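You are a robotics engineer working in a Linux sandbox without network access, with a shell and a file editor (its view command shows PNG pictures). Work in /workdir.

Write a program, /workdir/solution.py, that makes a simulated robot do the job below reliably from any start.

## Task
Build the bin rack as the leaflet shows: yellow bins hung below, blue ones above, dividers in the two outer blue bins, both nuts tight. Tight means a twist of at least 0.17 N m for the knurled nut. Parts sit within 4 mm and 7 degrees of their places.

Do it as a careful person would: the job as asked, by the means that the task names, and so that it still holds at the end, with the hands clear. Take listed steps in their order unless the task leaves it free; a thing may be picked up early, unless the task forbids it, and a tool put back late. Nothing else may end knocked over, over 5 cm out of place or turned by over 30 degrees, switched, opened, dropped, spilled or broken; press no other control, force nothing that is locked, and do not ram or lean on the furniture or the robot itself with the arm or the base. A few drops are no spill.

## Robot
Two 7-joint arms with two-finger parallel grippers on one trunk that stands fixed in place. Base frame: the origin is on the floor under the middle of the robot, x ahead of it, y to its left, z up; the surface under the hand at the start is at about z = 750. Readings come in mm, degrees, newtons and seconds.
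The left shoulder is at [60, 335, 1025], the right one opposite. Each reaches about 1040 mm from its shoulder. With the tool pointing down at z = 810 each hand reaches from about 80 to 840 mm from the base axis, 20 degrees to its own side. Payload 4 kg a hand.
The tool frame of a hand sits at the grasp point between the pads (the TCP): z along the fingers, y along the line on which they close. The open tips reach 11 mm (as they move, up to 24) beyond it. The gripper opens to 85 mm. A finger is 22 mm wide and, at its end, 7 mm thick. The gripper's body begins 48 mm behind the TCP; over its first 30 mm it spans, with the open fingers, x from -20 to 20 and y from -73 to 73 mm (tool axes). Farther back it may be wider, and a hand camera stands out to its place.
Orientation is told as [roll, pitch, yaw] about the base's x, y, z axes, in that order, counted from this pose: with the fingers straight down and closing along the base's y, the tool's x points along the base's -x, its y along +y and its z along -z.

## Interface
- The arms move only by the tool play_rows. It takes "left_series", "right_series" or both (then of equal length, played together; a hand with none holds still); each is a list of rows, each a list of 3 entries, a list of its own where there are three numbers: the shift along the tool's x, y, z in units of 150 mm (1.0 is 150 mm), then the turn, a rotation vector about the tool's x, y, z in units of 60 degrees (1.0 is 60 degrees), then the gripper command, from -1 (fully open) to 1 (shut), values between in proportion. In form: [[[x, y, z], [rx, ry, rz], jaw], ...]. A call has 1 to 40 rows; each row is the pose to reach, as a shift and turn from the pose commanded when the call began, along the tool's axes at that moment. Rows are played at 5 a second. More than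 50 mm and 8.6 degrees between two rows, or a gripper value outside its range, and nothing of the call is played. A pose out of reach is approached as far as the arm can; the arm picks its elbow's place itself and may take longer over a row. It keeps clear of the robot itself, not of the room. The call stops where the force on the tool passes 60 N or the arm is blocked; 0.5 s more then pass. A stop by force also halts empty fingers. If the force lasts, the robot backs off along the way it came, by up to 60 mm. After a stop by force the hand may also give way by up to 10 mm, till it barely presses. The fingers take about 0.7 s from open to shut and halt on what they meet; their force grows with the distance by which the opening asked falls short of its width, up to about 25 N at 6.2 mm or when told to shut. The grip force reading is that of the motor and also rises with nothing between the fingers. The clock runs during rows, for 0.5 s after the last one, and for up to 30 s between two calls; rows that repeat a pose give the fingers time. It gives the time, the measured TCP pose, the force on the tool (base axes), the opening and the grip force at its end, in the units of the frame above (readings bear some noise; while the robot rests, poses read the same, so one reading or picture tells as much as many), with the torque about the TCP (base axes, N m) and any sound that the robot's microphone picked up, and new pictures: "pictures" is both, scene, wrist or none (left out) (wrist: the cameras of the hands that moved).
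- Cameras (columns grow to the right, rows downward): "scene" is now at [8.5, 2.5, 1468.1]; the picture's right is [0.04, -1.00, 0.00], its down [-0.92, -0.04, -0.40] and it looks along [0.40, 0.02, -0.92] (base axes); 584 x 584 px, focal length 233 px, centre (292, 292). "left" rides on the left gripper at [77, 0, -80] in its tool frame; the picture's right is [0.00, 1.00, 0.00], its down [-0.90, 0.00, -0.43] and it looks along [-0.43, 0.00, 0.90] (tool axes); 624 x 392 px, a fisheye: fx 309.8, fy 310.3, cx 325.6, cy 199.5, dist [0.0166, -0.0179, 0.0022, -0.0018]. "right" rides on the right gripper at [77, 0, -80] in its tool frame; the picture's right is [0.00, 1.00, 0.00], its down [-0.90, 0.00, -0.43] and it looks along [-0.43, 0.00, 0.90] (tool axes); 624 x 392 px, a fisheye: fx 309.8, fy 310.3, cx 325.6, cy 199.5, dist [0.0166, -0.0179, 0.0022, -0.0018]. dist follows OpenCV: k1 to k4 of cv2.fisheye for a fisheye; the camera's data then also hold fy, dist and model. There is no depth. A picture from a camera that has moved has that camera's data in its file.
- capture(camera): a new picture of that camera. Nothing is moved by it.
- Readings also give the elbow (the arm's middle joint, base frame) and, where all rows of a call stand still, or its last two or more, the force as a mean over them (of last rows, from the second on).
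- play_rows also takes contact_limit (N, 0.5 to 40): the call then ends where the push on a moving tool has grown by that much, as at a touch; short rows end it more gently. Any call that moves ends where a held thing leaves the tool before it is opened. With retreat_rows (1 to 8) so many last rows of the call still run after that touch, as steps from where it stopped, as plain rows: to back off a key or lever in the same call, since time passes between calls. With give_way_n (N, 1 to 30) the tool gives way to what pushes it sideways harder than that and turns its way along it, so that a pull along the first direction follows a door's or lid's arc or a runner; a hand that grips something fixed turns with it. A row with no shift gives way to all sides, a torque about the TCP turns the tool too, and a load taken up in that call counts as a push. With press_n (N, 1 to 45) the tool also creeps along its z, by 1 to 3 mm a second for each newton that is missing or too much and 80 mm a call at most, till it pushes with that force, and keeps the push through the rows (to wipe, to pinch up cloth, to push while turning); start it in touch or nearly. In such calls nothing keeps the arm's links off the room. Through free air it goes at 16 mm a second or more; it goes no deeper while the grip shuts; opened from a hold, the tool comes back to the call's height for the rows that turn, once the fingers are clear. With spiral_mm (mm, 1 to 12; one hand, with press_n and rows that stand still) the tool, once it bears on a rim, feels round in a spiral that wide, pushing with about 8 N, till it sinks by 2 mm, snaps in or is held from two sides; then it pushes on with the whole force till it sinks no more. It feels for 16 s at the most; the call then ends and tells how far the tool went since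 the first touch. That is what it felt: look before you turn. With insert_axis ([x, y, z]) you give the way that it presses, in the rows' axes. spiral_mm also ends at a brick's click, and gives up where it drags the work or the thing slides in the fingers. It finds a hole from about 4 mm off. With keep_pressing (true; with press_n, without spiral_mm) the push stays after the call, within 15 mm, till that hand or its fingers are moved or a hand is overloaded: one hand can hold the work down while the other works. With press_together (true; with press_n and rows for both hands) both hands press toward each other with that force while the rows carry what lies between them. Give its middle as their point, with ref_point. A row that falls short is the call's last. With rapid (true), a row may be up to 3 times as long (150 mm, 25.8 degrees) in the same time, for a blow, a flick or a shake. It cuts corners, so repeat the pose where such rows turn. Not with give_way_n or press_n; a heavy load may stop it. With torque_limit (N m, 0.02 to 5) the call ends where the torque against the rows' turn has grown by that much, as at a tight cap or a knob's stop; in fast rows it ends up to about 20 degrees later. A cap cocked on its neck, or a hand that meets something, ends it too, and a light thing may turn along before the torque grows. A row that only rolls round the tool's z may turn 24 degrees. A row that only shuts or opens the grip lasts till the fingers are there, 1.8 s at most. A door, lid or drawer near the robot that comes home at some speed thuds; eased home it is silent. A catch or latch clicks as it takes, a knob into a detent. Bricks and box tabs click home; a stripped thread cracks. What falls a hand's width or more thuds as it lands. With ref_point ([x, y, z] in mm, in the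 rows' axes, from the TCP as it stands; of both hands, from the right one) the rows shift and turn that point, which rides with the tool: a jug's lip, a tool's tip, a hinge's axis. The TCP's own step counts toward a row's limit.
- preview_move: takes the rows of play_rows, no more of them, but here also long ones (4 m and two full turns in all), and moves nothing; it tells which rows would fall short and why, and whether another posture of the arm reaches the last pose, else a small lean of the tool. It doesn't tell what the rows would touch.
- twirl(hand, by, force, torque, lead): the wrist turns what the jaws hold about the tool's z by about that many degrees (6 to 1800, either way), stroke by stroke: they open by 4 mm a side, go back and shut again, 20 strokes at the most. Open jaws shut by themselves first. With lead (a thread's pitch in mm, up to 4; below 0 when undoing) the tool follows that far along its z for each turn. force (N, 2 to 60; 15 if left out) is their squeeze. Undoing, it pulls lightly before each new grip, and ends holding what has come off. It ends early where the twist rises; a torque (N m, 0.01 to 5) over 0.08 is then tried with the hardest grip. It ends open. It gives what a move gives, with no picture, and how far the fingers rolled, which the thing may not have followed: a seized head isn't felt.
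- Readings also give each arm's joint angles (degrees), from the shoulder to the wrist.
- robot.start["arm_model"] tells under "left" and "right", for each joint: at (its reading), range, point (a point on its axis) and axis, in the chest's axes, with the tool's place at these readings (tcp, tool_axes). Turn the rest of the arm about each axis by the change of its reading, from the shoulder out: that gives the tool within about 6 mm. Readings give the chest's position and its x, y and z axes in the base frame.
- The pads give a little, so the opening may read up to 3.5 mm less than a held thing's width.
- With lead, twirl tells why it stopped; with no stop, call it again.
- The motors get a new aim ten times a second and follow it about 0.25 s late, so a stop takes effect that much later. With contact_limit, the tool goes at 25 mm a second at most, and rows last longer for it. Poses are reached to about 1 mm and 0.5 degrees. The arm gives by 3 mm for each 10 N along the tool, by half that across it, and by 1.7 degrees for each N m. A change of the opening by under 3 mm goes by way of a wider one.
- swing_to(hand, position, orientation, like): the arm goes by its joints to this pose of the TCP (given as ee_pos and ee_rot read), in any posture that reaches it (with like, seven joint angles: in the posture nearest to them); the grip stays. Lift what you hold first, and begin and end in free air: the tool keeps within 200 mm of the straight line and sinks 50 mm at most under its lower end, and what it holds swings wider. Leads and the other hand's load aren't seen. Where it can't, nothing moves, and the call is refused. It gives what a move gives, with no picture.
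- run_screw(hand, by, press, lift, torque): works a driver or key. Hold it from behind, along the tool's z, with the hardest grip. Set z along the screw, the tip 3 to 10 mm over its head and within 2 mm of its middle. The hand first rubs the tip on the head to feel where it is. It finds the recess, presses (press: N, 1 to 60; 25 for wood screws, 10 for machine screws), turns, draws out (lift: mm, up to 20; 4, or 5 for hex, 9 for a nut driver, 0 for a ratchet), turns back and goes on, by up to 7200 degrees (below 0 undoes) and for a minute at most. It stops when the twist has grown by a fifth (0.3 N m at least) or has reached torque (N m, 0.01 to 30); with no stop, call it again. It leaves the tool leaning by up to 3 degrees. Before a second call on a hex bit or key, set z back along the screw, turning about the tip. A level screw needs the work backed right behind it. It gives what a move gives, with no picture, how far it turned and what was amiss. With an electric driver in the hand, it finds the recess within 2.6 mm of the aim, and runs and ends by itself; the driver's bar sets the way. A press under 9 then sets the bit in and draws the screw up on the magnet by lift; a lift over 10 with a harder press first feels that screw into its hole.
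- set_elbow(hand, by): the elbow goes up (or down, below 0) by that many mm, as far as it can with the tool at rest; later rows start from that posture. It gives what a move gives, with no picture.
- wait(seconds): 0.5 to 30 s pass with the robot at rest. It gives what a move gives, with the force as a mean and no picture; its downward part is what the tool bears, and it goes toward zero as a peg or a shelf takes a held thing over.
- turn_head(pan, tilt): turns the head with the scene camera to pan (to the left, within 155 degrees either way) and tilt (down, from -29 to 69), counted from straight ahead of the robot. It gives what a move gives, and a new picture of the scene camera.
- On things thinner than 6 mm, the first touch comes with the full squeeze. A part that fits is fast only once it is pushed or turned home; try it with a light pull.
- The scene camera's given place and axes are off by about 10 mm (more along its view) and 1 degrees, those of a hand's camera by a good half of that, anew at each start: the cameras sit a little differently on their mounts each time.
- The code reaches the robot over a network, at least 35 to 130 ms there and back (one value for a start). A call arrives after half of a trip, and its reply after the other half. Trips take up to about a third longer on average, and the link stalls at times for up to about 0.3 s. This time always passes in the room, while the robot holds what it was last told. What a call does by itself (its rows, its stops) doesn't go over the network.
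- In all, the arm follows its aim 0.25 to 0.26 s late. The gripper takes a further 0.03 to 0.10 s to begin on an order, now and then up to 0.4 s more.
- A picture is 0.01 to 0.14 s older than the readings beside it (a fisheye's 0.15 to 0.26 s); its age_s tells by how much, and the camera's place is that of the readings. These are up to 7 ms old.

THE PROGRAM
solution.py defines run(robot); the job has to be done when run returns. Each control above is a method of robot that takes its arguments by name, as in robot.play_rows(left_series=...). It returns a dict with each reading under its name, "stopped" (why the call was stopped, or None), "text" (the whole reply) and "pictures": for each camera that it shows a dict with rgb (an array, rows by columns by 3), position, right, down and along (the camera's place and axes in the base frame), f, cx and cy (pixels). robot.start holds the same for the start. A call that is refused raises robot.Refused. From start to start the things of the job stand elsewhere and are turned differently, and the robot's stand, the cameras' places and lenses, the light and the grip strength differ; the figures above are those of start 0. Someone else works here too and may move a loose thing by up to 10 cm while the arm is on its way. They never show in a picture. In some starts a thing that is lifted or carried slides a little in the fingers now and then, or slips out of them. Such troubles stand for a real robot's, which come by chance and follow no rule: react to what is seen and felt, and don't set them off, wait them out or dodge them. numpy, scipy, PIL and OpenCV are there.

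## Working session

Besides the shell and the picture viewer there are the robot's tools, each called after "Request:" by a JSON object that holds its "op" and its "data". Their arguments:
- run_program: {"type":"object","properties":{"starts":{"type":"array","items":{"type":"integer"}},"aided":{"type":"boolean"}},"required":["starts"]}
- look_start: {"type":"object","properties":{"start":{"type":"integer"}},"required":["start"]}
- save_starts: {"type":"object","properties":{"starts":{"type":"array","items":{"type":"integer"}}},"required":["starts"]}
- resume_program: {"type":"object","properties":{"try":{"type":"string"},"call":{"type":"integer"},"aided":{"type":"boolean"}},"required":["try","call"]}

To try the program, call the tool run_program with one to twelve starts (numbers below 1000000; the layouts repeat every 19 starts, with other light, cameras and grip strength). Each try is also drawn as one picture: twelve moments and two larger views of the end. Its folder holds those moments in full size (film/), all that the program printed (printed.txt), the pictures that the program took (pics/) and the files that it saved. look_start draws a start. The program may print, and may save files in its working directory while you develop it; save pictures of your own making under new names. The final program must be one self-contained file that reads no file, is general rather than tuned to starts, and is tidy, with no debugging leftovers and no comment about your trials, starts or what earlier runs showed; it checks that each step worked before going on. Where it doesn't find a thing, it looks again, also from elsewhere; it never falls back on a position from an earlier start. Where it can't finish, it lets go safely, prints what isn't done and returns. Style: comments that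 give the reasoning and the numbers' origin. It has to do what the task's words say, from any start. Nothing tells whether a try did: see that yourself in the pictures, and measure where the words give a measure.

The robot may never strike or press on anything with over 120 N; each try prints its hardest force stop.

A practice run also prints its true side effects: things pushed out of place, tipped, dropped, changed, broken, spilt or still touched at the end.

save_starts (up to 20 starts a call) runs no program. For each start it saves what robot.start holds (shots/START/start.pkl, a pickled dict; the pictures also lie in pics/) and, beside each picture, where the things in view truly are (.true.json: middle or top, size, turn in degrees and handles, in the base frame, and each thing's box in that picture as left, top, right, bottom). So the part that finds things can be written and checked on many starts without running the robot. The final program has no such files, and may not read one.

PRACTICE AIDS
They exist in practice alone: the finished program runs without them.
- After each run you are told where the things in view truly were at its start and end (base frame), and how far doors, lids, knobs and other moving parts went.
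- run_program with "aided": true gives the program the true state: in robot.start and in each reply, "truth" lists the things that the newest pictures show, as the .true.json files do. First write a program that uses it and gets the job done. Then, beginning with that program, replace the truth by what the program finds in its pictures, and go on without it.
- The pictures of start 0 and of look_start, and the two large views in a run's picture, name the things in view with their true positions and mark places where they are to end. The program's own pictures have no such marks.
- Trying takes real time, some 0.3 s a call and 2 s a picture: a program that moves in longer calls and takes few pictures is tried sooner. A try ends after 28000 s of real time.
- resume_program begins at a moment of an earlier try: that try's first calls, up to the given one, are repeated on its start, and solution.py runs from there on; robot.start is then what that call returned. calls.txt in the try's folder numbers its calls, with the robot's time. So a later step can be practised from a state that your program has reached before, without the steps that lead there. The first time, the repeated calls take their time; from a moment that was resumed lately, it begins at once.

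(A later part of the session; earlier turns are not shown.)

```bash
cd /workdir; cat src/p6_fit.py src/p7_find.py
```

```text
# ----------------------------------------------------------------------------
# Fitting models to the edges in pictures
# ----------------------------------------------------------------------------
FULL_CONTRAST = 0.15  # an edge this strong counts fully


class Grid:
    """A level patch of the room as a picture: columns along x, rows along y."""

    def __init__(self, centre, half_size, pitch):
        self.pitch = pitch
        self.origin = np.asarray(centre, float) - half_size
        self.size = tuple(8 * int(np.ceil(2 * half / pitch / 8)) for half in half_size)

    def place(self, column, row):
        return self.origin + self.pitch * np.array([column, row], float)

    def cells(self, points):
        """The rows and columns of points, kept within the patch."""
        cells = np.clip(np.round((points[..., :2] - self.origin) / self.pitch), 0, np.array(self.size) - 1).astype(int)
        return cells[..., 1], cells[..., 0]

    def points(self, z, every=1):
        x, y = (self.pitch * (np.arange(0, n, every) + (every - 1) / 2) + o for n, o in zip(self.size, self.origin))
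        return np.stack(np.broadcast_arrays(x[None], y[:, None], float(z)), -1)

    def pixels(self, view, z):
        """Where the patch, at height z, lies in a view, and where the view shows it."""
        pixels = cv2.resize(view.project(self.points(z, 4)).astype(np.float32), self.size)
        return pixels, view.sample(pixels, clear_pixels(view)) > 0.99


def clear_pixels(view):
    """The part of a picture that shows the room rather than the fingers or the lens's rim."""
    if view.clear is None:
        height, width = view.rgb.shape[:2]
        view.clear = view.shows(np.dstack(np.meshgrid(np.arange(width), np.arange(height)))).astype(np.float32)
        for solid in gripper_shape(round(view.opening), False).solids:
            corners = solid.corners.copy()
            corners[:, 2] = np.maximum(corners[:, 2], -62)  # farther back they are out of the picture
            outline = cv2.convexHull(view.project(apply(view.tool, corners)).astype(np.int32))
            cv2.fillConvexPoly(view.clear, outline, 0)
            cv2.polylines(view.clear, [outline], True, 0, 9)
    return view.clear


def in_sight(view, points, blockers):
    """Which points the view shows, past the fingers and the other parts."""
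    seen = view.shows(view.project(points))
    fingers = gripper_shape(round(view.opening), False)
    for shape, T, grow in [(fingers, view.tool, 0.8)] + [(p.shape, p.pose, 0.3) for p in blockers + view.bodies]:
        if not seen.any():
            break
        back = inverse(T)
        starts, eye = apply(back, points[seen]), apply(back, view.eye)
        way = eye - starts
        share = np.clip(((shape.middle - starts) * way).sum(1) / (way * way).sum(1), 0, 1)
        near = np.linalg.norm(starts + share[:, None] * way - shape.middle, axis=1) < shape.radius + 1
        if near.any():
            starts = starts[near] + 1.5 * unit(way[near])
            seen[np.flatnonzero(seen)[near]] = ~shape.crosses(starts, eye + 0 * starts, grow)
    return seen


class Sight:
    """The edge samples of one shape that one view shows, and how well the picture bears them out."""

    def __init__(self, view, shape, index, outline):
        self.view = view
        self.points, self.tangents = shape.points[index], shape.tangents[index]
        # Inner edges are often faint or doubled, so the outline counts more.
        self.weights = np.where(outline, 1.0, 0.4) * np.minimum(1, shape.lengths[index] / 2.5)

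    @classmethod
    def of_part(cls, view, part, blockers):
        index, outline = part.shape.visible(apply(inverse(part.pose), view.eye))
        seen = in_sight(view, apply(part.pose, part.shape.points[index]), [b for b in blockers if b is not part])
        return cls(view, part.shape, index[seen], outline[seen])

    @classmethod
    def of_pads(cls, view):
        """The ends of the finger pads, where they stand out against the room."""
        pads = pad_shape(round(view.opening, 1))
        index, outline = pads.visible(apply(inverse(view.tool), view.eye))
        points = pads.points[index]
        free = (outline & (points[:, 2] > tip_depth(view.opening) - 24)
                & (np.abs(points[:, 1]) < view.opening / 2 + 6))
        return cls(view, pads, index[free], outline[free])

    def equations(self, T, blur):
        """Points, their pull (pixels per mm of shift), the misfits and their weights.

        blur, in pixels, is how far off an edge may be and still be taken for the model's.
        """
        view, points = self.view, apply(T, self.points)
        pixels, across, offsets, contrast = view.edges_near(points, self.tangents @ T[:3, :3].T,
                                                            np.ceil(max(3, 2.2 * blur)))
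        belief = np.minimum(contrast / FULL_CONTRAST, 1) * np.exp(-offsets ** 2 / (2 * blur ** 2))
        total = belief.sum(1)
        self.support = belief.max(1)
        pull = np.stack([((view.project(points + 0.01 * e) - pixels) * across).sum(1) / 0.01 for e in np.eye(3)], 1)
        return points, pull, (belief * offsets).sum(1) / (total + 1e-9), self.weights * total / (total + 0.1)


def twist_columns(points, pull, centre):
    return np.c_[pull, np.radians(np.cross(points - centre, pull))]


def fit(part, views, blockers, spread, blurs=(3, 2, 1.4, 1, 0.7, 0.7), frame=None, riders=()):
    """Moves the part onto the edges in the views and gives the share of its edges that they bear out.

    spread: how far its pose may be off (mm and degrees), along and about the axes of frame,
    or else the base's axes through its middle.  The riders move with it and their edges count too.
    """
    frame = pose(part.middle) if frame is None else frame
    group = {member: member.pose for member in (part, *riders)}
    basis = np.kron(np.eye(2), frame[:3, :3]) * np.asarray(spread, float)
    moved, sights, part.seen = np.zeros(6), [], 0.0
    for step, blur in enumerate(blurs):
        if step % 3 == 0:
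            sights = [(member, Sight.of_part(view, member, blockers)) for member in group for view in views]
            sights = [(member, sight) for member, sight in sights if len(sight.points) > 4]
            if not sights:
                return 0.0
        H, g = np.zeros((6, 6)), np.zeros(6)
        for member, sight in sights:
            points, pull, misfit, weight = sight.equations(member.pose, blur)
            J = twist_columns(points, pull, frame[:3, 3] + basis[:3] @ moved) @ basis
            H += J.T @ (J * weight[:, None])
            g += J.T @ (weight * misfit)
        # Neighbouring samples share their errors, hence a noise of 1.5 pixels; the soft
        # matching holds a step back, hence the 1.3.
        moved += 1.3 * np.linalg.solve(H / 1.5 ** 2 + np.eye(6), g / 1.5 ** 2 - moved)
        for member, first in group.items():
            member.pose = nudged(first, basis @ moved, frame[:3, 3])
    part.seen = sum(sight.weights.sum() for _, sight in sights)
    return sum(sight.weights @ sight.support for _, sight in sights) / part.seen


def find_mount(views):
    """A first guess of the camera's place on the tool, from where the pads show."""
    sights = [Sight.of_pads(view) for view in views]
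    best = np.zeros(3)
    for pitch, count in ((2.0, 7), (0.7, 3)):  # the camera may be some 12 mm off its given place
        shifts = best + pitch * np.array(list(itertools.product(range(-count, count + 1), repeat=3)))
        score = 0
        for sight in sights:
            view = sight.view
            light = np.log(cv2.GaussianBlur(view.image.mean(2), (0, 0), 1.3 * pitch) + 15)
            slope = np.dstack([cv2.Sobel(light, -1, 1, 0), cv2.Sobel(light, -1, 0, 1)]) * pitch
            points = apply(view.tool, sight.points[::2])
            along = unit(view.project(points + sight.tangents[::2] @ view.tool[:3, :3].T) - view.project(points))
            found = view.sample(view.project(points - (shifts @ view.tool[:3, :3].T)[:, None]), slope)
            score = score + np.minimum(np.abs(found[..., 0] * along[:, 1] - found[..., 1] * along[:, 0]), 2).mean(1)
        best = shifts[np.argmax(score)]
    return shifted(MOUNT, best)


def matched_rays(views):
    """Pairs of rays, in camera axes, to the same spots in two views: (view, view, rays, rays)."""
    sift, found = cv2.SIFT_create(1500, contrastThreshold=0.02), []
    for view in views:
        # Laid flat on the table, a spot looks much the same from anywhere.
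        grid = Grid(view.on_plane([view.centre[0], 130.0], TABLE_Z)[:2], (420, 420), 1.3)
        pixels, valid = grid.pixels(view, TABLE_Z + 25)
        grey = view.sample(pixels).mean(2)
        grey = np.clip(128 * (grey / max(np.median(grey[valid]), 1)) ** 0.7, 0, 255).astype(np.uint8)
        spots, codes = sift.detectAndCompute(grey, cv2.erode(valid.astype(np.uint8), np.ones((9, 9))))
        if len(spots) > 10:
            spots = view.sample(np.array([[s.pt for s in spots]]), pixels)[0]
            found.append((view, view.camera_rays(spots), codes))
    pairs = []
    for (a, rays_a, codes_a), (b, rays_b, codes_b) in itertools.combinations(found, 2):
        good = [(m.queryIdx, m.trainIdx) for m, n in cv2.BFMatcher().knnMatch(codes_a, codes_b, 2)
                if m.distance < 0.75 * n.distance]
        if good and np.linalg.norm(a.eye - b.eye) > 60:
            i, j = np.array(good).T
            pairs.append((a, b, rays_a[i], rays_b[j]))
    return pairs


def crossings(pairs):
    """Where the matched rays pass each other, how far apart, and the sine of their angle."""
    columns = []
    for a, b, rays_a, rays_b in pairs:
        u, v, base = rays_a @ a.camera[:3, :3].T, rays_b @ b.camera[:3, :3].T, b.eye - a.eye
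        normal = np.cross(u, v)
        sine = np.maximum(np.linalg.norm(normal, axis=1), 1e-3)
        depth = (np.cross(base, v) * normal).sum(1) / sine ** 2
        columns.append((a.eye + u * depth[:, None], normal @ base / sine, sine))
    return (np.concatenate(c) for c in zip(*columns))


def level_mount(mount, views, pairs):
    """Turns the camera about the pads, which it already sees aright, till matched rays meet."""
    def turned(angles):
        trial = nudged(mount, np.r_[0, 0, 0, angles], np.array([0.0, 0.0, 15.0]))
        for view in views:
            view.set_mount(trial)
        return trial

    turned(np.zeros(3))
    points, apart, sine = crossings(pairs)
    likely = (np.abs(apart) < 15) & (sine > 0.15) & (np.abs(points[:, 2] - TABLE_Z - 100) < 130)

    def misfit(angles):
        turned(angles)
        return np.r_[list(crossings(pairs))[1][likely], angles]

    return turned(least_squares(misfit, np.zeros(3), loss="cauchy", f_scale=1.5, diff_step=1e-3).x)


def calibrate(mount, views, parts, blurs=(3, 2.5, 2, 1.5, 1.2, 1, 0.8, 0.7, 0.7)):
    """The camera's pose on the tool at which the pads and the parts agree best in all views."""
    size = 6 + 6 * len(parts)
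    # A step's cost: the mount and the parts may move, but by a few mm and degrees at a time.
    damping = np.diag(np.tile([0.3, 0.3, 0.3, 1.0, 1.0, 1.0], len(parts) + 1))
    for step, blur in enumerate(blurs):
        for view in views:
            view.set_mount(mount)
        if step % 3 == 0:
            sights = [(None, Sight.of_pads(view)) for view in views]
            sights += [(i, Sight.of_part(view, part, parts)) for view in views for i, part in enumerate(parts)
                       if np.linalg.norm(part.middle - view.eye) < 480]
        H, g = damping.copy(), np.zeros(size)
        for i, sight in sights:
            if len(sight.points) < 5:
                continue
            view = sight.view
            points, pull, misfit, weight = sight.equations(view.tool if i is None else parts[i].pose, blur)
            J, columns = -twist_columns(points, pull, view.eye) @ np.kron(np.eye(2), view.camera[:3, :3]), np.arange(6)
            if i is not None:
                J, columns = np.c_[J, twist_columns(points, pull, parts[i].middle)], np.r_[0:6, 6 * i + 6:6 * i + 12]
            H[np.ix_(columns, columns)] += J.T @ (J * weight[:, None])
            g[columns] += J.T @ (weight * misfit)
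        steps = 1.3 * np.linalg.solve(H, g).reshape(-1, 6)
        mount = mount @ pose(steps[0, :3], turn(*steps[0, 3:]))
        for part, change in zip(parts, steps[1:]):
            part.pose = nudged(part.pose, change, part.middle)
    for view in views:
        view.set_mount(mount)
    return mount


# ----------------------------------------------------------------------------
# Finding the parts
# ----------------------------------------------------------------------------
# How each part can lie: turns from upright, the usual way first.
RESTS = {"foot": [turn()],
         "bin": [turn(), turn(y=90), turn(y=-90), turn(y=180), turn(x=-78)],
         "rail": [turn(), turn(x=90)],
         "sign": [turn(), turn(x=102)],
         "sleeve": [turn(), turn(x=90)],
         "nut": [turn(), turn(x=180), turn(x=90)],
         "divider": [turn(), turn(x=90)],
         "full holder": [turn()]}
# A true find has at least this share of its edges borne out; chance fits stay below it.
LEAST_SCORE = {"foot": 0.4, "bin": 0.4, "rail": 0.5, "sign": 0.45, "sleeve": 0.45, "nut": 0.45,
               "divider": 0.45, "full holder": 0.3}
ROUND = ("sleeve", "nut")
GROUNDS = (TABLE_Z, TABLE_Z + 8)  # the table and the boards on it


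def colour_share(view, colour):
    """A picture of how surely each pixel has that colour (0 to 1)."""
    if colour not in view.colours:
        r, g, b = cv2.split(view.image)
        top = np.maximum(np.maximum(r, g), b) + 10
        # The brighter quarter of a picture is mostly the table, which serves as white.
        light = top / np.percentile(top[clear_pixels(view) > 0][::7], 75)
        chroma = 1 - (np.minimum(np.minimum(r, g), b) + 10) / top
        # Each ramp runs from what the wood and the table reach under a colour cast to what the part shows.
        measure, none, full = {"yellow": ((np.minimum(r, g) - b) / top, 0.28, 0.42),
                               "blue": ((b - np.maximum(r, g)) / top, 0.2, 0.4),
                               "red": ((r - np.maximum(g, b) - np.abs(g - b)) / top, 0.25, 0.42),
                               "black": (np.maximum(light, chroma), 0.55, 0.35),
                               "dark": (np.maximum(light, 1.7 * chroma), 0.95, 0.7),
                               "grey": (chroma, 0.5, 0.3),
                               "pale": (np.maximum(chroma, 1.15 - light), 0.7, 0.5)}[colour]
        view.colours[colour] = np.clip((measure - none) / (full - none), 0, 1).astype(np.float32)
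    return view.colours[colour]


def colour_agreement(part, views, blockers):
    """How much of the part's body shows its colour."""
    points, shares = apply(part.pose, part.shape.core), [np.zeros(1)]
    for view in views:
        seen = in_sight(view, points, [b for b in blockers if b is not part])
        if seen.any():
            shares.append(view.sample(view.project(points[seen])[None], colour_share(view, part.colour))[0])
    return np.concatenate(shares).mean()


def resting(kind, R, x, y, ground):
    return pose([x, y, ground - (SHAPES[kind].corners @ R.T)[:, 2].min()], R)


def overlap(a, b, depth=1.5):
    """Whether two parts reach into each other; a divider may stand in a slot."""
    if a.kind == "divider" and b.kind in ("holder", "bin"):
        return False
    if np.linalg.norm(a.middle - b.middle) > a.shape.radius + b.shape.radius:
        return False
    inside = b.shape.distance(apply(inverse(b.pose) @ a.pose, a.shape.core)) < -depth
    return inside.any() or np.linalg.norm(a.middle - b.middle) < 0.8 * min(a.shape.radius, b.shape.radius, 20)


class Search:
    """Several views laid over each other on level planes: what lies in a plane comes out sharp."""

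    def __init__(self, views, centre, half_size):
        self.views = views
        self.fine = Grid(centre, half_size, 1.5)
        self.grid = Grid(np.add(centre, 0.75), half_size, 3.0)
        self.maps = {}

    def _blend(self, z, picture_of):
        total, weights = 0, 1e-3
        for view in self.views:
            pixels, valid = self.fine.pixels(view, z)
            if valid.any():
                # Near and steep views are sharper, and less of the plane is hidden from them.
                way = view.eye - self.fine.points(z, 4)
                weight = ((way[..., 2] * 350 / (way * way).sum(-1)).clip(0, 1.3) ** 4).astype(np.float32)
                weight = cv2.resize(weight, self.fine.size) * cv2.erode(valid.astype(np.float32), None)
                total, weights = total + picture_of(view, pixels) * weight, weights + weight
        return total / (weights + 0.03) + np.zeros(self.fine.size[::-1], np.float32)

    def _coarse(self, image, blur):
        image = cv2.GaussianBlur(image, (0, 0), blur)
        scale = np.array([[2, 0, 0.5], [0, 2, 0.5]], float)
        return cv2.warpAffine(image, scale, self.grid.size, flags=cv2.INTER_LINEAR | cv2.WARP_INVERSE_MAP)

    def edges(self, z):
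        """Edge directions as doubled angles, so that both sides of an edge count alike."""
        def directions(view, pixels):
            flat = view.sample(pixels)
            dx, dy = cv2.Sobel(flat, -1, 1, 0), cv2.Sobel(flat, -1, 0, 1)
            add = np.ones((1, 3), np.float32)
            doubled = cv2.transform(dx * dx - dy * dy, add) + 2j * cv2.transform(dx * dy, add)
            return doubled / (np.abs(doubled) + (0.3 * cv2.transform(flat, add) + 30) ** 2)

        key = 4 * round(z / 4)
        if key not in self.maps:
            field = self._blend(key, directions).astype(np.complex64)
            self.maps[key] = self._coarse(field.real.copy(), 1.2) + 1j * self._coarse(field.imag.copy(), 1.2)
        return self.maps[key]

    def colour(self, colour, z):
        key = (colour, 8 * round(z / 8))
        if key not in self.maps:
            self.maps[key] = self._coarse(self._blend(key[1], lambda v, p: v.sample(p, colour_share(v, colour))), 1.0)
        return self.maps[key]

    def bareness(self):
        """How plain the table looks within 9 mm of each place (0 to 1); what no view shows counts as taken."""
        def plain(view, pixels):
            light = np.log(cv2.GaussianBlur(view.sample(pixels), (0, 0), 1.0) + 25)
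            slope = cv2.magnitude(cv2.Sobel(light, -1, 1, 0), cv2.Sobel(light, -1, 0, 1)).max(2)
            return 1 / (1 + (slope / 0.35) ** 2)

        return ndimage.minimum_filter(self._coarse(self._blend(TABLE_Z + 4, plain), 1.5), 7)

    def _correlate(self, image, offsets, weights):
        """For every place, the weighted sum of the image at these offsets from it."""
        cells, which = np.unique(np.round(offsets / self.grid.pitch).astype(int), axis=0, return_inverse=True)
        summed = np.zeros(len(cells), image.dtype)
        np.add.at(summed, which.ravel(), weights)
        reach = np.abs(cells).max()
        rows, columns = image.shape
        total = np.zeros(image.shape, np.float32)
        for layer, factors in ((image.real, summed.real), (image.imag, summed.imag))[:1 + np.iscomplexobj(image)]:
            layer = np.pad(layer, reach)
            for (i, j), factor in zip(cells + reach, factors):
                cv2.scaleAdd(layer[j:j + rows, i:i + columns], float(factor), total, total)
        return total

    def candidates(self, kind, colour, R, count):
        """The likeliest poses of a part lying that way, by its level edges and its colour."""
        shape = SHAPES[kind]
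        T = resting(kind, R, 0, 0, 0)
        T[:2, 3] -= apply(T, shape.middle)[:2]
        weights = np.zeros(len(shape.points))
        for eye in ((0, 0, 2000), (400, 0, 900), (-400, 0, 900), (0, 400, 900), (0, -400, 900)):
            index, outline = shape.visible(apply(inverse(T), eye))
            weights[index] += np.where(outline, 1.0, 0.4) * shape.lengths[index]
        points, tangents = apply(T, shape.points), shape.tangents @ R.T
        weights *= (np.abs(tangents[:, 2]) < 0.3) & (points[:, 2] < 60)
        # Edges across a long part are few, yet they alone fix its place along its length.
        across = np.abs(tangents[:, 1]) > 0.7
        weights[across] *= np.sqrt(weights[~across].sum() / weights[across].sum())
        weights = -weights / weights.sum() * (tangents[:, 0] + 1j * tangents[:, 1]) ** 2
        levels = 6 * np.round(points[:, 2] / 6)
        layers = [(weights != 0) & (levels == z) for z in np.unique(levels[weights != 0])]
        core = apply(T, shape.core)
        upright_round = kind in ROUND and abs(R[2, 2]) > 0.5
        span = 360 if kind in ("foot", "bin") or abs(R[2, 2]) < 0.5 else 180
        best = np.full(self.grid.size[::-1], -1.0, np.float32)
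        choice = np.zeros(best.shape + (2,), np.float32)
        for yaw in [0] if upright_round else np.arange(0, span, min(15, np.degrees(5 / shape.radius))):
            Z = turn(z=yaw)
            tint = self._correlate(self.colour(colour, TABLE_Z + 4 + np.median(core[:, 2])), (core @ Z.T)[:, :2],
                                   np.full(len(core), 1 / len(core)))
            for ground in GROUNDS:
                score = tint * sum(self._correlate(self.edges(ground + points[m, 2].mean()), (points[m] @ Z.T)[:, :2],
                                                   weights[m] * np.exp(2j * np.radians(yaw))) for m in layers)
                choice[score > best] = yaw, ground
                best = np.maximum(best, score)
        peaks = np.argwhere((best == ndimage.maximum_filter(best, 5)) & (best > 0.02))
        peaks = sorted(map(tuple, peaks), key=lambda p: -best[p])[:count]
        return [(best[p], pose([*self.grid.place(p[1], p[0]), choice[p][1]], turn(z=choice[p][0])) @ T) for p in peaks]

    def nearest_views(self, part):
        """The closest views, all of one hand: the two arms' readings differ by a mm or two."""
        views = [v for v in self.views if in_sight(v, part.middle[None], [])[0]] or self.views
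        views.sort(key=lambda v: np.linalg.norm(v.eye - part.middle))
        return [v for v in views if v.hand is views[0].hand][:6]

    def judge(self, kind, colour, T, known):
        """Fits a part there, also turned end for end or over, and keeps the better way."""
        middle = SHAPES[kind].middle
        twins = {"bin": [turn(z=180)], "foot": [turn(z=180)], "nut": [turn(x=180)]}.get(kind, [])
        ways = [Part(kind, T @ pose(middle - R @ middle, R), colour) for R in [turn()] + twins]
        for part in ways:
            views = self.nearest_views(part)
            tilt = {"bin": 5.0, "foot": 0.1}.get(kind, 1.0)  # a bin may rest on a board's edge
            part.score = fit(part, views, known, (4, 4, 3, tilt, tilt, 3), (2.5, 2, 1.5, 1.2, 1, 0.8))
            part.score *= colour_agreement(part, views, known)
        if kind == "foot":  # the plate is the same either way round: only the posts tell
            return max(ways, key=lambda foot: self.post_support(foot, known))
        return max(ways, key=lambda part: part.score)

    def post_support(self, foot, known):
        shares = [np.zeros(1)]
        for view in self.views:
            sight = Sight.of_part(view, foot, known)
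            high = sight.points[:, 2] > COLLAR_TOP - 1
            if high.any():
                sight.equations(foot.pose, 1.5)
                shares.append(sight.support[high])
        return np.concatenate(shares).mean()

    def find(self, kind, colour, count, known):
        """Up to count parts of a kind that are none of the known ones, the surest first."""
        judged, found = [], []
        for number, R in enumerate(RESTS[kind]):
            fresh = [T for _, T in self.candidates(kind, colour or COLOURS[kind], R, 40)
                     if not any(overlap(Part(kind, T), other) for other in known)]
            judged += [self.judge(kind, colour, T, known) for T in fresh[:count + (6 if "holder" in kind else 2)]]
            found = []
            for part in sorted(judged, key=lambda p: -p.score):
                if part.score > LEAST_SCORE[kind] and not any(overlap(part, other) for other in known + found):
                    found.append(part)
            # Other ways of lying are tried only while a find is missing or doubtful.
            if len(found) >= count and found[count - 1].score > LEAST_SCORE[kind] + 0.06:
                break
        return found[:count]

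    def clutter(self, pairs, parts):
        """Points of things that stand in the room and are no parts of the kit."""
        points, apart, sine = crossings(pairs)
        points = points[(np.abs(apart) < 2) & (sine > 0.2) & (points[:, 2] > TABLE_Z + 30) & (points[:, 2] < 1080)]
        for part in parts:
            points = points[part.shape.distance(apply(inverse(part.pose), points)) > 25]
        # A false match stands alone; a printed thing gives a crowd of points.
        distinct = np.unique(np.round(points / 6), axis=0) * 6
        crowd = (np.linalg.norm(distinct[:, None] - distinct, axis=2) < 35).sum(1)
        found = [distinct[crowd >= 5]]
        # Big plain bins give no matches, but all views agree on their colour.
        for colour, z in itertools.product(("yellow", "blue"), TABLE_Z + np.arange(30, 160, 24)):
            solid = ndimage.binary_opening(self.colour(colour, z) > 0.75, np.ones((31, 31)))
            skin = solid & ~ndimage.binary_erosion(solid, iterations=2)
            found.append(self.grid.points(z)[skin][::6])
        return np.vstack(found)


KIT = (("foot", None, 1), ("bin", "yellow", 4), ("bin", "blue", 4), ("nut", None, 2), ("sleeve", None, 2),
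       ("sign", None, 1), ("rail", None, 2), ("full holder", None, 1))


def pieces(part):
    if part.kind != "full holder":
        return [part]
    return [Part("holder", part.pose)] + [Part("divider", part.pose @ pose([0, y, 0])) for y in HOLDER_SLOTS]
```

```bash
cd /workdir; cat src/p90_job.py src/p92_look.py
```

```text
# ----------------------------------------------------------------------------
# The leaflet
# ----------------------------------------------------------------------------
RAIL_TOP = 35.8
THREAD = 9.0  # a nut slides over the stud's plain tip and comes to rest this far above its seat
FLAT = ("rail", "sign", "divider")
HOVER = 26.0  # a part waits this far over its entry, in case it has slid down in the fingers


class Place:
    """Where a part belongs: its pose on the part in another place, or with no carrier on the table.

    entry: how far above its seat the part first meets its carrier.
    """

    def __init__(self, kind, colour, carrier, offset, entry):
        self.kind, self.colour, self.carrier, self.entry = kind, colour or COLOURS[kind], carrier, entry
        self.offset, self.part, self.tight = offset, None, False
        self.rise = entry + HOVER
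        self.lead = np.array([0, -8.0 if kind == "bin" else 0.0, self.rise])  # a bin's wall has to pass the rail's top

    @property
    def pose(self):
        return self.carrier.part.pose @ self.offset if self.carrier else self.offset

    def suits(self, part):
        return (part.kind, part.colour) == (self.kind, self.colour) and not part.placed

    def miss(self, part):
        """How far a part is off this place: (mm at its middle, degrees)."""
        middle = pose(part.shape.middle)
        return min((gap(self.pose @ middle, part.pose @ S @ middle) for S in SYMMETRIES[self.kind]),
                   key=lambda miss: miss[1])

    def book(self, part):
        part.placed, self.part = True, part
        if part.kind != "bin":  # the others are guided more closely than they can be measured
            part.pose = self.pose

    def __str__(self):
        return f"{self.colour} bin" if self.kind == "bin" else self.kind


def slot(bin_place):
    return Place("divider", None, bin_place, pose([0, SLOT_Y, BIN_WALL]), 37)


def leaflet(foot):
    """The leaflet's steps in their order, each a list of places."""
    base = Place("foot", None, None, foot.pose, 0)
    base.book(foot)

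    def on_posts(kind, xs, z):
        return [Place(kind, None, base, pose([x, 0, z]), POST_TOP - z) for x in xs]

    def on_rail(colour, rail):
        return [Place("bin", colour, rail, pose([x, -HOOK_Y, RAIL_TOP - HOOK_Z]), 11) for x in NOTCHES]

    # Collar, rail, sleeve, rail and sign are stacked: 20 + 36 + 36 + 36 + 17.5 mm.
    lower, upper, posts = on_posts("rail", [0], 20), on_posts("rail", [0], 92), (-POST_X, POST_X)
    blue = on_rail("blue", upper[0])
    return [lower, on_rail("yellow", lower[0]), on_posts("sleeve", posts, 56), upper, blue,
            [slot(blue[0]), slot(blue[-1])], on_posts("sign", [0], 128), on_posts("nut", posts, 145.5 + THREAD)]


# ----------------------------------------------------------------------------
# Moving about
# ----------------------------------------------------------------------------
def parking(hand):
    return pose([400, SIDE[hand.name] * 520, 1080], tool_axes(SIDE[hand.name] * 40))


class Mover:
    """Leads the hands through free air."""

    def __init__(self, robot):
        self.rig, self.world = Rig(robot), World()
        self.steps = []

    def note(self, *words):
        pass

    def path_to(self, hand, goal):
        """Rows to goal that are clear of the room and that the arm can follow, or None."""
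        vias = self.world.route(hand, goal)
        if vias:
            speed = 30 if hand.load else 42
            legs = [(a, b) for a, b in zip([hand.aim] + vias, vias) if max(gap(a, b)) > 0.01]
            path = [T for a, b in legs for T in hand.way(a, b, speed)] or [goal]
            if hand.can_follow(path):
                return path
        return None

    def follow(self, hand, path, picture=False):
        stop = "no free way" if path is None else hand.play(path, rest=2, picture=picture)
        if stop:
            raise Setback(stop)

    def travel(self, hand, goal, picture=False):
        path = self.path_to(hand, goal)
        if not path:
            self.note("DETOUR", hand.name)
            if not self.rig.other(hand).load:
                self.park(self.rig.other(hand))
            self.park(hand)
            path = self.path_to(hand, goal)
        self.follow(hand, path, picture)

    def park(self, hand):
        """To the hand's own side, high over the table, where the arm can also be set straight."""
        goal = parking(hand)
        path = self.path_to(hand, goal) if max(gap(hand.aim, goal)) > 30 else []
        if path is None:  # rows cannot get there from this posture, but from high up the joints can
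            high = shifted(hand.aim, max(0.0, 1060 - hand.aim[2, 3]) * UP)
            hand.play(hand.way(hand.aim, high, 25))
            if hand.tool[2, 3] < 990:
                raise Setback("no free way")
        elif path:
            self.follow(hand, path)
        if path is None or hand.astray:
            self.rig.call("swing_to", hand=hand.name, position=goal[:3, 3].tolist(),
                          orientation=[0, 0, SIDE[hand.name] * 40],
                          like=joint_angles(hand.name, goal[None])[0][0].tolist())
            hand.lose_aim()

    def lift(self, hand, picture=False):
        """Straight up till the load is clear, of the posts too if it sits on them."""
        part = hand.load
        height = next((h for h in range(55, 190, 15)
                       if self.world.room(part.shape, shifted(part.pose, h * UP), [part]) > 8), 55)
        return hand.play(hand.way(hand.aim, shifted(hand.aim, height * UP), 10), rest=2, picture=picture)

    def draw_back(self, hand):
        """Along the fingers to where the camera shows what they have left."""
        goal = backed(hand.aim, STANDOFF)
        stop = hand.play(hand.way(hand.aim, goal, 15), rest=2, picture=True)
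        if stop and "left the tool" in stop:  # a part that leans on a pad still counts as held
            stop = hand.play(hand.way(hand.aim, goal, 15), rest=2, picture=True)
        return stop


# ----------------------------------------------------------------------------
# Looking: the survey of the table and closer looks
# ----------------------------------------------------------------------------
# Where the left camera looks on the table (x, y), from which height, with which yaw, pitch and
# opening; the right one mirrors it.  Many yaws and openings, as these views also calibrate it.
SURVEY = [(480, 250, 1110, 15, 5, 85), (640, 300, 1090, 25, -10, 60), (560, 60, 1100, 90, 22, 85),
          (560, 280, 1110, 90, 10, 35), (560, 480, 1110, 90, 5, 10), (720, 420, 1100, 180, 22, 85),
          (460, 380, 1100, 180, 5, 60), (660, 150, 1090, 180, 18, 35), (560, 540, 1110, 265, 15, 10),
          (560, 200, 1100, 265, 5, 85)]
TABLE = ((590, -70), (340, 690))  # middle and half size of the part of the table that the arms reach
RACK_SCORE = 0.42  # the rack in its place has half its edges or more borne out, elsewhere a third


def viewpoint(spot, height, R):
    """The tool's pose at which the camera sees a spot from that height, above the fingers in its picture."""
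    ray = R @ turn(y=-11) @ UP
    eye = spot + ray * (height - spot[2]) / ray[2]
    return pose(eye - R @ MOUNT[:3, 3], R)


class Looker(Mover):
    """Keeps the world's model true to what the cameras show."""

    def __init__(self, robot):
        super().__init__(robot)
        self.looks = 0  # each new look is taken from somewhat elsewhere
        self.rack_sure = False  # it was searched for, and found, since the last part went on

    @property
    def rack(self):
        """The foot and all that is on it."""
        return [part for part in self.world.parts if part.placed]

    def open_places(self):
        """The empty places of the first step that has any."""
        return next(filter(None, ([place for place in step if not place.part] for step in self.steps)), [])

    def missing(self):
        """How many parts of each (kind, colour) the leaflet needs beyond the known ones."""
        wanted = collections.Counter((place.kind, place.colour) for step in self.steps for place in step)
        return wanted - collections.Counter((part.kind, part.colour) for part in self.world.parts)

    def tour(self):
        """Views of the whole table, by both hands at once."""
        views, (back, out) = [], [(0, 0), (50, 60), (-10, 110), (80, 20)][self.looks % 4]
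        self.looks += 1
        for x, y, height, yaw, pitch, opening in SURVEY:
            paths = {}
            for hand in self.rig.hands:
                side = SIDE[hand.name]
                hand.order = opening
                goal = viewpoint(np.array([x - back, side * (y + out), 770]), height, tool_axes(side * yaw, pitch))
                paths[hand] = hand.way(hand.aim, goal, 42)
            if self.rig.play(paths, rest=3, picture=True):
                views += [hand.look() for hand in self.rig.hands]
            else:
                views += [hand.view() for hand in self.rig.hands]
        return views

    def circle(self, spot):
        """Near views of a spot from up to six sides, by the hand on its side of the table."""
        hand, views = self.rig.left if spot[1] > 0 else self.rig.right, []
        self.park(self.rig.other(hand))
        hand.order = 85
        self.looks += 1
        for yaw in SIDE[hand.name] * (np.arange(-20, 300, 55) + 18 * (self.looks % 3)):
            tools = np.array([viewpoint(np.r_[spot[:2], 770], height, tool_axes(yaw, pitch, roll))
                              for height in (1000, 1050, 1100) for pitch, roll in
                              ((0, 0), (15, 0), (-15, 0), (10, 20), (10, -20), (30, 0), (-30, 0))])
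            tools = [T for T in tools[reach_margin(hand.name, tools) > 12]
                     if self.world.room(gripper_shape(85), T) > 25]
            path = next(filter(None, (self.path_to(hand, T) for T in tools[:3])), None)
            if path:
                self.follow(hand, path, picture=True)
                views.append(hand.view())
        return views

    def survey(self):
        """Calibrates the hand cameras and finds the kit."""
        views, pairs = self.tour(), []
        own = {hand: [view for view in views if view.hand is hand] for hand in self.rig.hands}
        for hand in self.rig.hands:
            hand.mount = find_mount(own[hand])
            for view in own[hand]:
                view.set_mount(hand.mount)
            matches = matched_rays(own[hand])
            if not matches:
                raise Setback("the pictures show too little")
            hand.mount = level_mount(hand.mount, own[hand], matches)
            pairs += matches
        search, parts = Search(views, *TABLE), []
        for kind, colour, count in KIT:
            parts += search.find(kind, colour, count, parts)
        if not parts or parts[0].kind != "foot":
            raise Setback("the rack's foot is not in sight")
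        for hand in self.rig.hands:
            hand.mount = calibrate(hand.mount, own[hand], [Part(p.kind, p.pose, p.colour) for p in parts])
        for part in parts:
            self.refit(part, search.nearest_views(part), parts)
        self.world.clutter = search.clutter(pairs, parts)
        self.world.grid, self.world.bare = search.grid, search.bareness()
        self.world.parts = [piece for part in parts for piece in pieces(part)]
        self.steps = leaflet(parts[0])

    def look_again(self, near, everywhere):
        """First closely around a spot, then, while anything is missing, over the whole table."""
        views = self.circle(near)
        found = views and self.update(Search(views, near[:2], (230, 230)), near, 170)
        if everywhere or not found:
            for hand in self.rig.hands:
                self.park(hand)
            search = Search(views + self.tour(), *TABLE)
            self.update(search, near, np.inf)
            self.world.bare = search.bareness()

    def update(self, search, near, radius):
        """Checks what lies around a spot and looks there for all that is missing; says if all is found."""
        parts, foot = self.world.parts, self.rack[0]
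        rack_found = foot.shape.distance(apply(inverse(foot.pose), near[None]))[0] > radius or self.find_rack(search)
        for part in [p for p in parts if not p.placed and p.kind != "holder"]:
            if np.linalg.norm((part.middle - near)[:2]) < radius:
                views = search.nearest_views(part)
                score = self.relocate(part, views) * colour_agreement(part, views, parts)
                self.note("check", str(part), part.pose[:3, 3], score)
                if score < LEAST_SCORE[part.kind]:
                    parts.remove(part)
        for place in next((step for step in self.steps if not all(p.part for p in step)), []) if rack_found else []:
            if place.part and place.kind != "nut" and self.faulty(place, search):
                parts.remove(place.part)
                place.part = None
            if not place.part and self.missing()[place.kind, place.colour]:
                self.look_on(place, search)
        if self.missing()["divider", COLOURS["divider"]]:
            self.find_dividers(search)
        for (kind, colour), count in self.missing().items():
            for part in search.find(kind, colour, count, parts):
                self.note("found", part, part.pose, search.nearest_views(part)[::-1], part.score)
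                parts.append(part)
        return rack_found and not self.missing()

    def find_rack(self, search):
        """Fits the rack where it was, or else wherever its plate shows."""
        def fit_at(T):
            move = T @ inverse(foot.pose)
            for part in self.rack:
                part.pose = move @ part.pose
            return self.check_rack(search.nearest_views(foot)[:4], (4, 4, 1, 0, 0, 1.5)), foot.pose

        foot = self.rack[0]
        before, middle = foot.pose, pose(foot.shape.middle)
        best = fit_at(before)
        if best[0] < RACK_SCORE + 0.06:
            starts = [T @ middle @ pose(rotation=turn(z=yaw)) @ inverse(middle)
                      for _, T in search.candidates("foot", foot.colour, turn(), 4) for yaw in (0, 180)]
            best = max([best] + [fit_at(shifted(T, (before[2, 3] - T[2, 3]) * UP)) for T in starts],
                       key=lambda entry: entry[0])
        self.rack_sure = fit_at(best[1] if best[0] > RACK_SCORE else before)[0] > RACK_SCORE
        return self.rack_sure

    def find_dividers(self, search):
        """In the holder's slots and the hung bins', where their edges are too faint for a search."""
        parts = self.world.parts
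        slots = [p.pose @ pose([0, y, 0]) for p in parts if p.kind == "holder" for y in HOLDER_SLOTS]
        slots += [slot(place).pose for place in self.steps[4] if place.part]
        for part in [Part("divider", T) for T in slots]:
            if (self.missing()[part.kind, part.colour] and not any(overlap(part, other) for other in parts)
                    and self.relocate(part, search.nearest_views(part)[:3]) > LEAST_SCORE[part.kind]):
                parts.append(part)
        if self.missing()["divider", COLOURS["divider"]] == 2:  # the holder may have been moved with both
            others = [part for part in parts if part.kind != "holder"]
            for pair in search.find("full holder", None, 1, others):
                parts[:] = others + pieces(pair)

    def look_on(self, place, search):
        """Looks for a part in its place, or caught on the way down to it."""
        part = Part(place.kind, place.pose, place.colour)
        views = search.nearest_views(part)[:4]
        if self.sits(place, part, views):
            place.book(part)
            self.world.parts.append(part)
            return
        tries = []
        for height in np.arange(2, place.entry + 4, 5):
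            part.pose = shifted(place.pose, height * UP)
            score = fit(part, views, self.world.parts, (3, 3, 3, 4, 4, 3), (4, 3, 2, 1.4, 1, 0.7))
            tries.append((score * colour_agreement(part, views, self.world.parts), part.pose))
        score, part.pose = max(tries, key=lambda entry: entry[0])
        self.note("on rack", part, place.pose, views, score)
        if score > LEAST_SCORE[part.kind] + 0.05 and not any(overlap(part, p, 4) for p in self.world.parts if not p.placed):
            self.world.parts.append(part)

    def sits(self, place, part, views):
        """Whether the views show the part in the place, well within the task's 4 mm and 7 degrees."""
        part.pose = place.pose
        score = self.refit(part, views, spread=(2, 2, 2, 2, 2, 1))
        score *= colour_agreement(part, views, self.world.parts)
        distance, angle = place.miss(part)
        self.note("OFF", score, np.r_[(inverse(place.pose) @ part.pose)[:3, 3], turn_vector(inverse(place.pose) @ part.pose)])
        return score > LEAST_SCORE[part.kind] and distance < 3 and angle < 5.5

    def faulty(self, place, search):
        """Whether a part that was placed is now plainly gone or off; one that is mostly hidden gets the benefit."""
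        part, before = place.part, place.part.pose
        score = fit(part, search.nearest_views(part), self.world.parts, (1.5, 1.5, 1.5, 1.5, 1.5, 1))
        distance, angle = place.miss(part)
        self.note("review", str(part), score, part.seen, distance, angle)
        part.pose = before
        return part.seen > part.shape.lengths.sum() / 8 and (score < 0.33 or distance > 4 or angle > 7)

    def refit(self, part, views, blockers=None, spread=(3, 3, 1.0, 0.5, 0.5, 2), riders=()):
        before = part.pose
        spread = np.array(spread, float)
        if part.kind in ROUND and abs(part.pose[2, 2]) > 0.9:
            spread[5] = 0
        if part.kind == "foot":
            spread[3:5] = 0
            part.pose = pose(part.pose[:3, 3], turn(z=heading(part.pose)))
        blockers = self.world.parts if blockers is None else blockers
        score = fit(part, views, blockers, spread, riders=riders)
        self.note("refit", part, before, views, score)
        return score

    def relocate(self, part, views):
        """Refits from several starts across the picture, since a thin part can lock onto a slot or a shadow."""
        before, tries = part.pose, []
        across = before[:3, 1] if part.kind in FLAT and lean(before) < 45 else views[0].tool[:3, 1]
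        for side in (0, -2.5, 2.5, -5, 5):
            part.pose = shifted(before, side * across)
            tries.append((fit(part, views, self.world.parts, (3, 3, 1, 0.5, 0.5, 1)), part.pose))
        part.pose = max(tries, key=lambda entry: entry[0])[1]
        return self.refit(part, views)

    def check_rack(self, views, spread):
        return self.refit(self.rack[0], views, spread=spread, riders=self.rack[1:])

    def measure_grip(self, hand, view):
        """Finds how the part sits in the fingers: as it did, or slid down between them."""
        part, tool = hand.load, hand.tool
        before, tries = tool @ hand.grip, []
        down = unit(np.cross(tool[:3, 1], np.cross(tool[:3, 1], UP)) + 1e-3 * tool[:3, 2])
        frame = pose(tool[:3, 3], np.c_[np.cross(tool[:3, 1], down), tool[:3, 1], down])
        # Of a round part the fingers leave too little to see to tell its turn, and nothing turns it.
        spread = (0.4, 0, 3, 0, 0, 0) if part.kind in ROUND else (3, 0, 3, 0, 4, 0)
        for slide in (0, -4, 4, 8, 12, 16, 20, 24):
            part.pose = shifted(before, slide * down)
            score = fit(part, [view], self.world.parts, spread, (5, 3.5, 2.5, 2, 1.4, 1, 0.7, 0.7, 0.7), frame=frame)
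            # Chance bears out a third of any outline; a move has to be clearly better than none.
            evidence = part.seen * (score - 0.33) * (0.8 if gap(part.pose, before)[0] > 3 else 1)
            tries.append((evidence, score, part.seen, part.pose))
        evidence, score, part.seen, part.pose = max(tries, key=lambda entry: entry[0])
        self.note("grip", part, before, [view], score)
        if evidence < 3:
            part.pose = before
        hand.grip = inverse(tool) @ part.pose

    def post_watcher(self, hand, holds):
        """Puts the free hand where its camera sees the held part from the side, if there is such a place."""
        watcher = self.rig.other(hand)
        ranges = ((270, 0), (330, 0.5)) if hand.load.kind in LONG else ((195, 0), (250, 0.7))
        options = [(cost + extra, T) for distance, extra in ranges
                   for cost, T in self.world.lookouts(watcher, holds, distance)]
        watcher.order = 10
        for cost, T in sorted(options, key=lambda pair: pair[0])[:8]:
            path = self.path_to(watcher, T)
            if path:
                self.follow(watcher, path)
                self.note("lookout", cost, T[:3, 3], T[:3, 2])
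                if hand.can_follow(holds):
                    return watcher
        self.note("NO LOOKOUT")
        self.park(watcher)
        return None

    def side_view(self, watcher):
        """A picture by the watching hand, moved to where it shows the rack as the working hand found it."""
        view = watcher.look()
        poses = [part.pose for part in self.rack]
        self.check_rack([view], (3, 3, 3, 0, 0, 0.4))
        view.set_mount(inverse(view.tool) @ poses[0] @ inverse(self.rack[0].pose) @ view.camera)
        for part, T in zip(self.rack, poses):
            part.pose = T
        return view

    def observe(self, hand, watcher):
        if watcher:
            self.measure_grip(hand, self.side_view(watcher))
        elif hand.load.kind not in FLAT:
            self.measure_grip(hand, hand.look())
```

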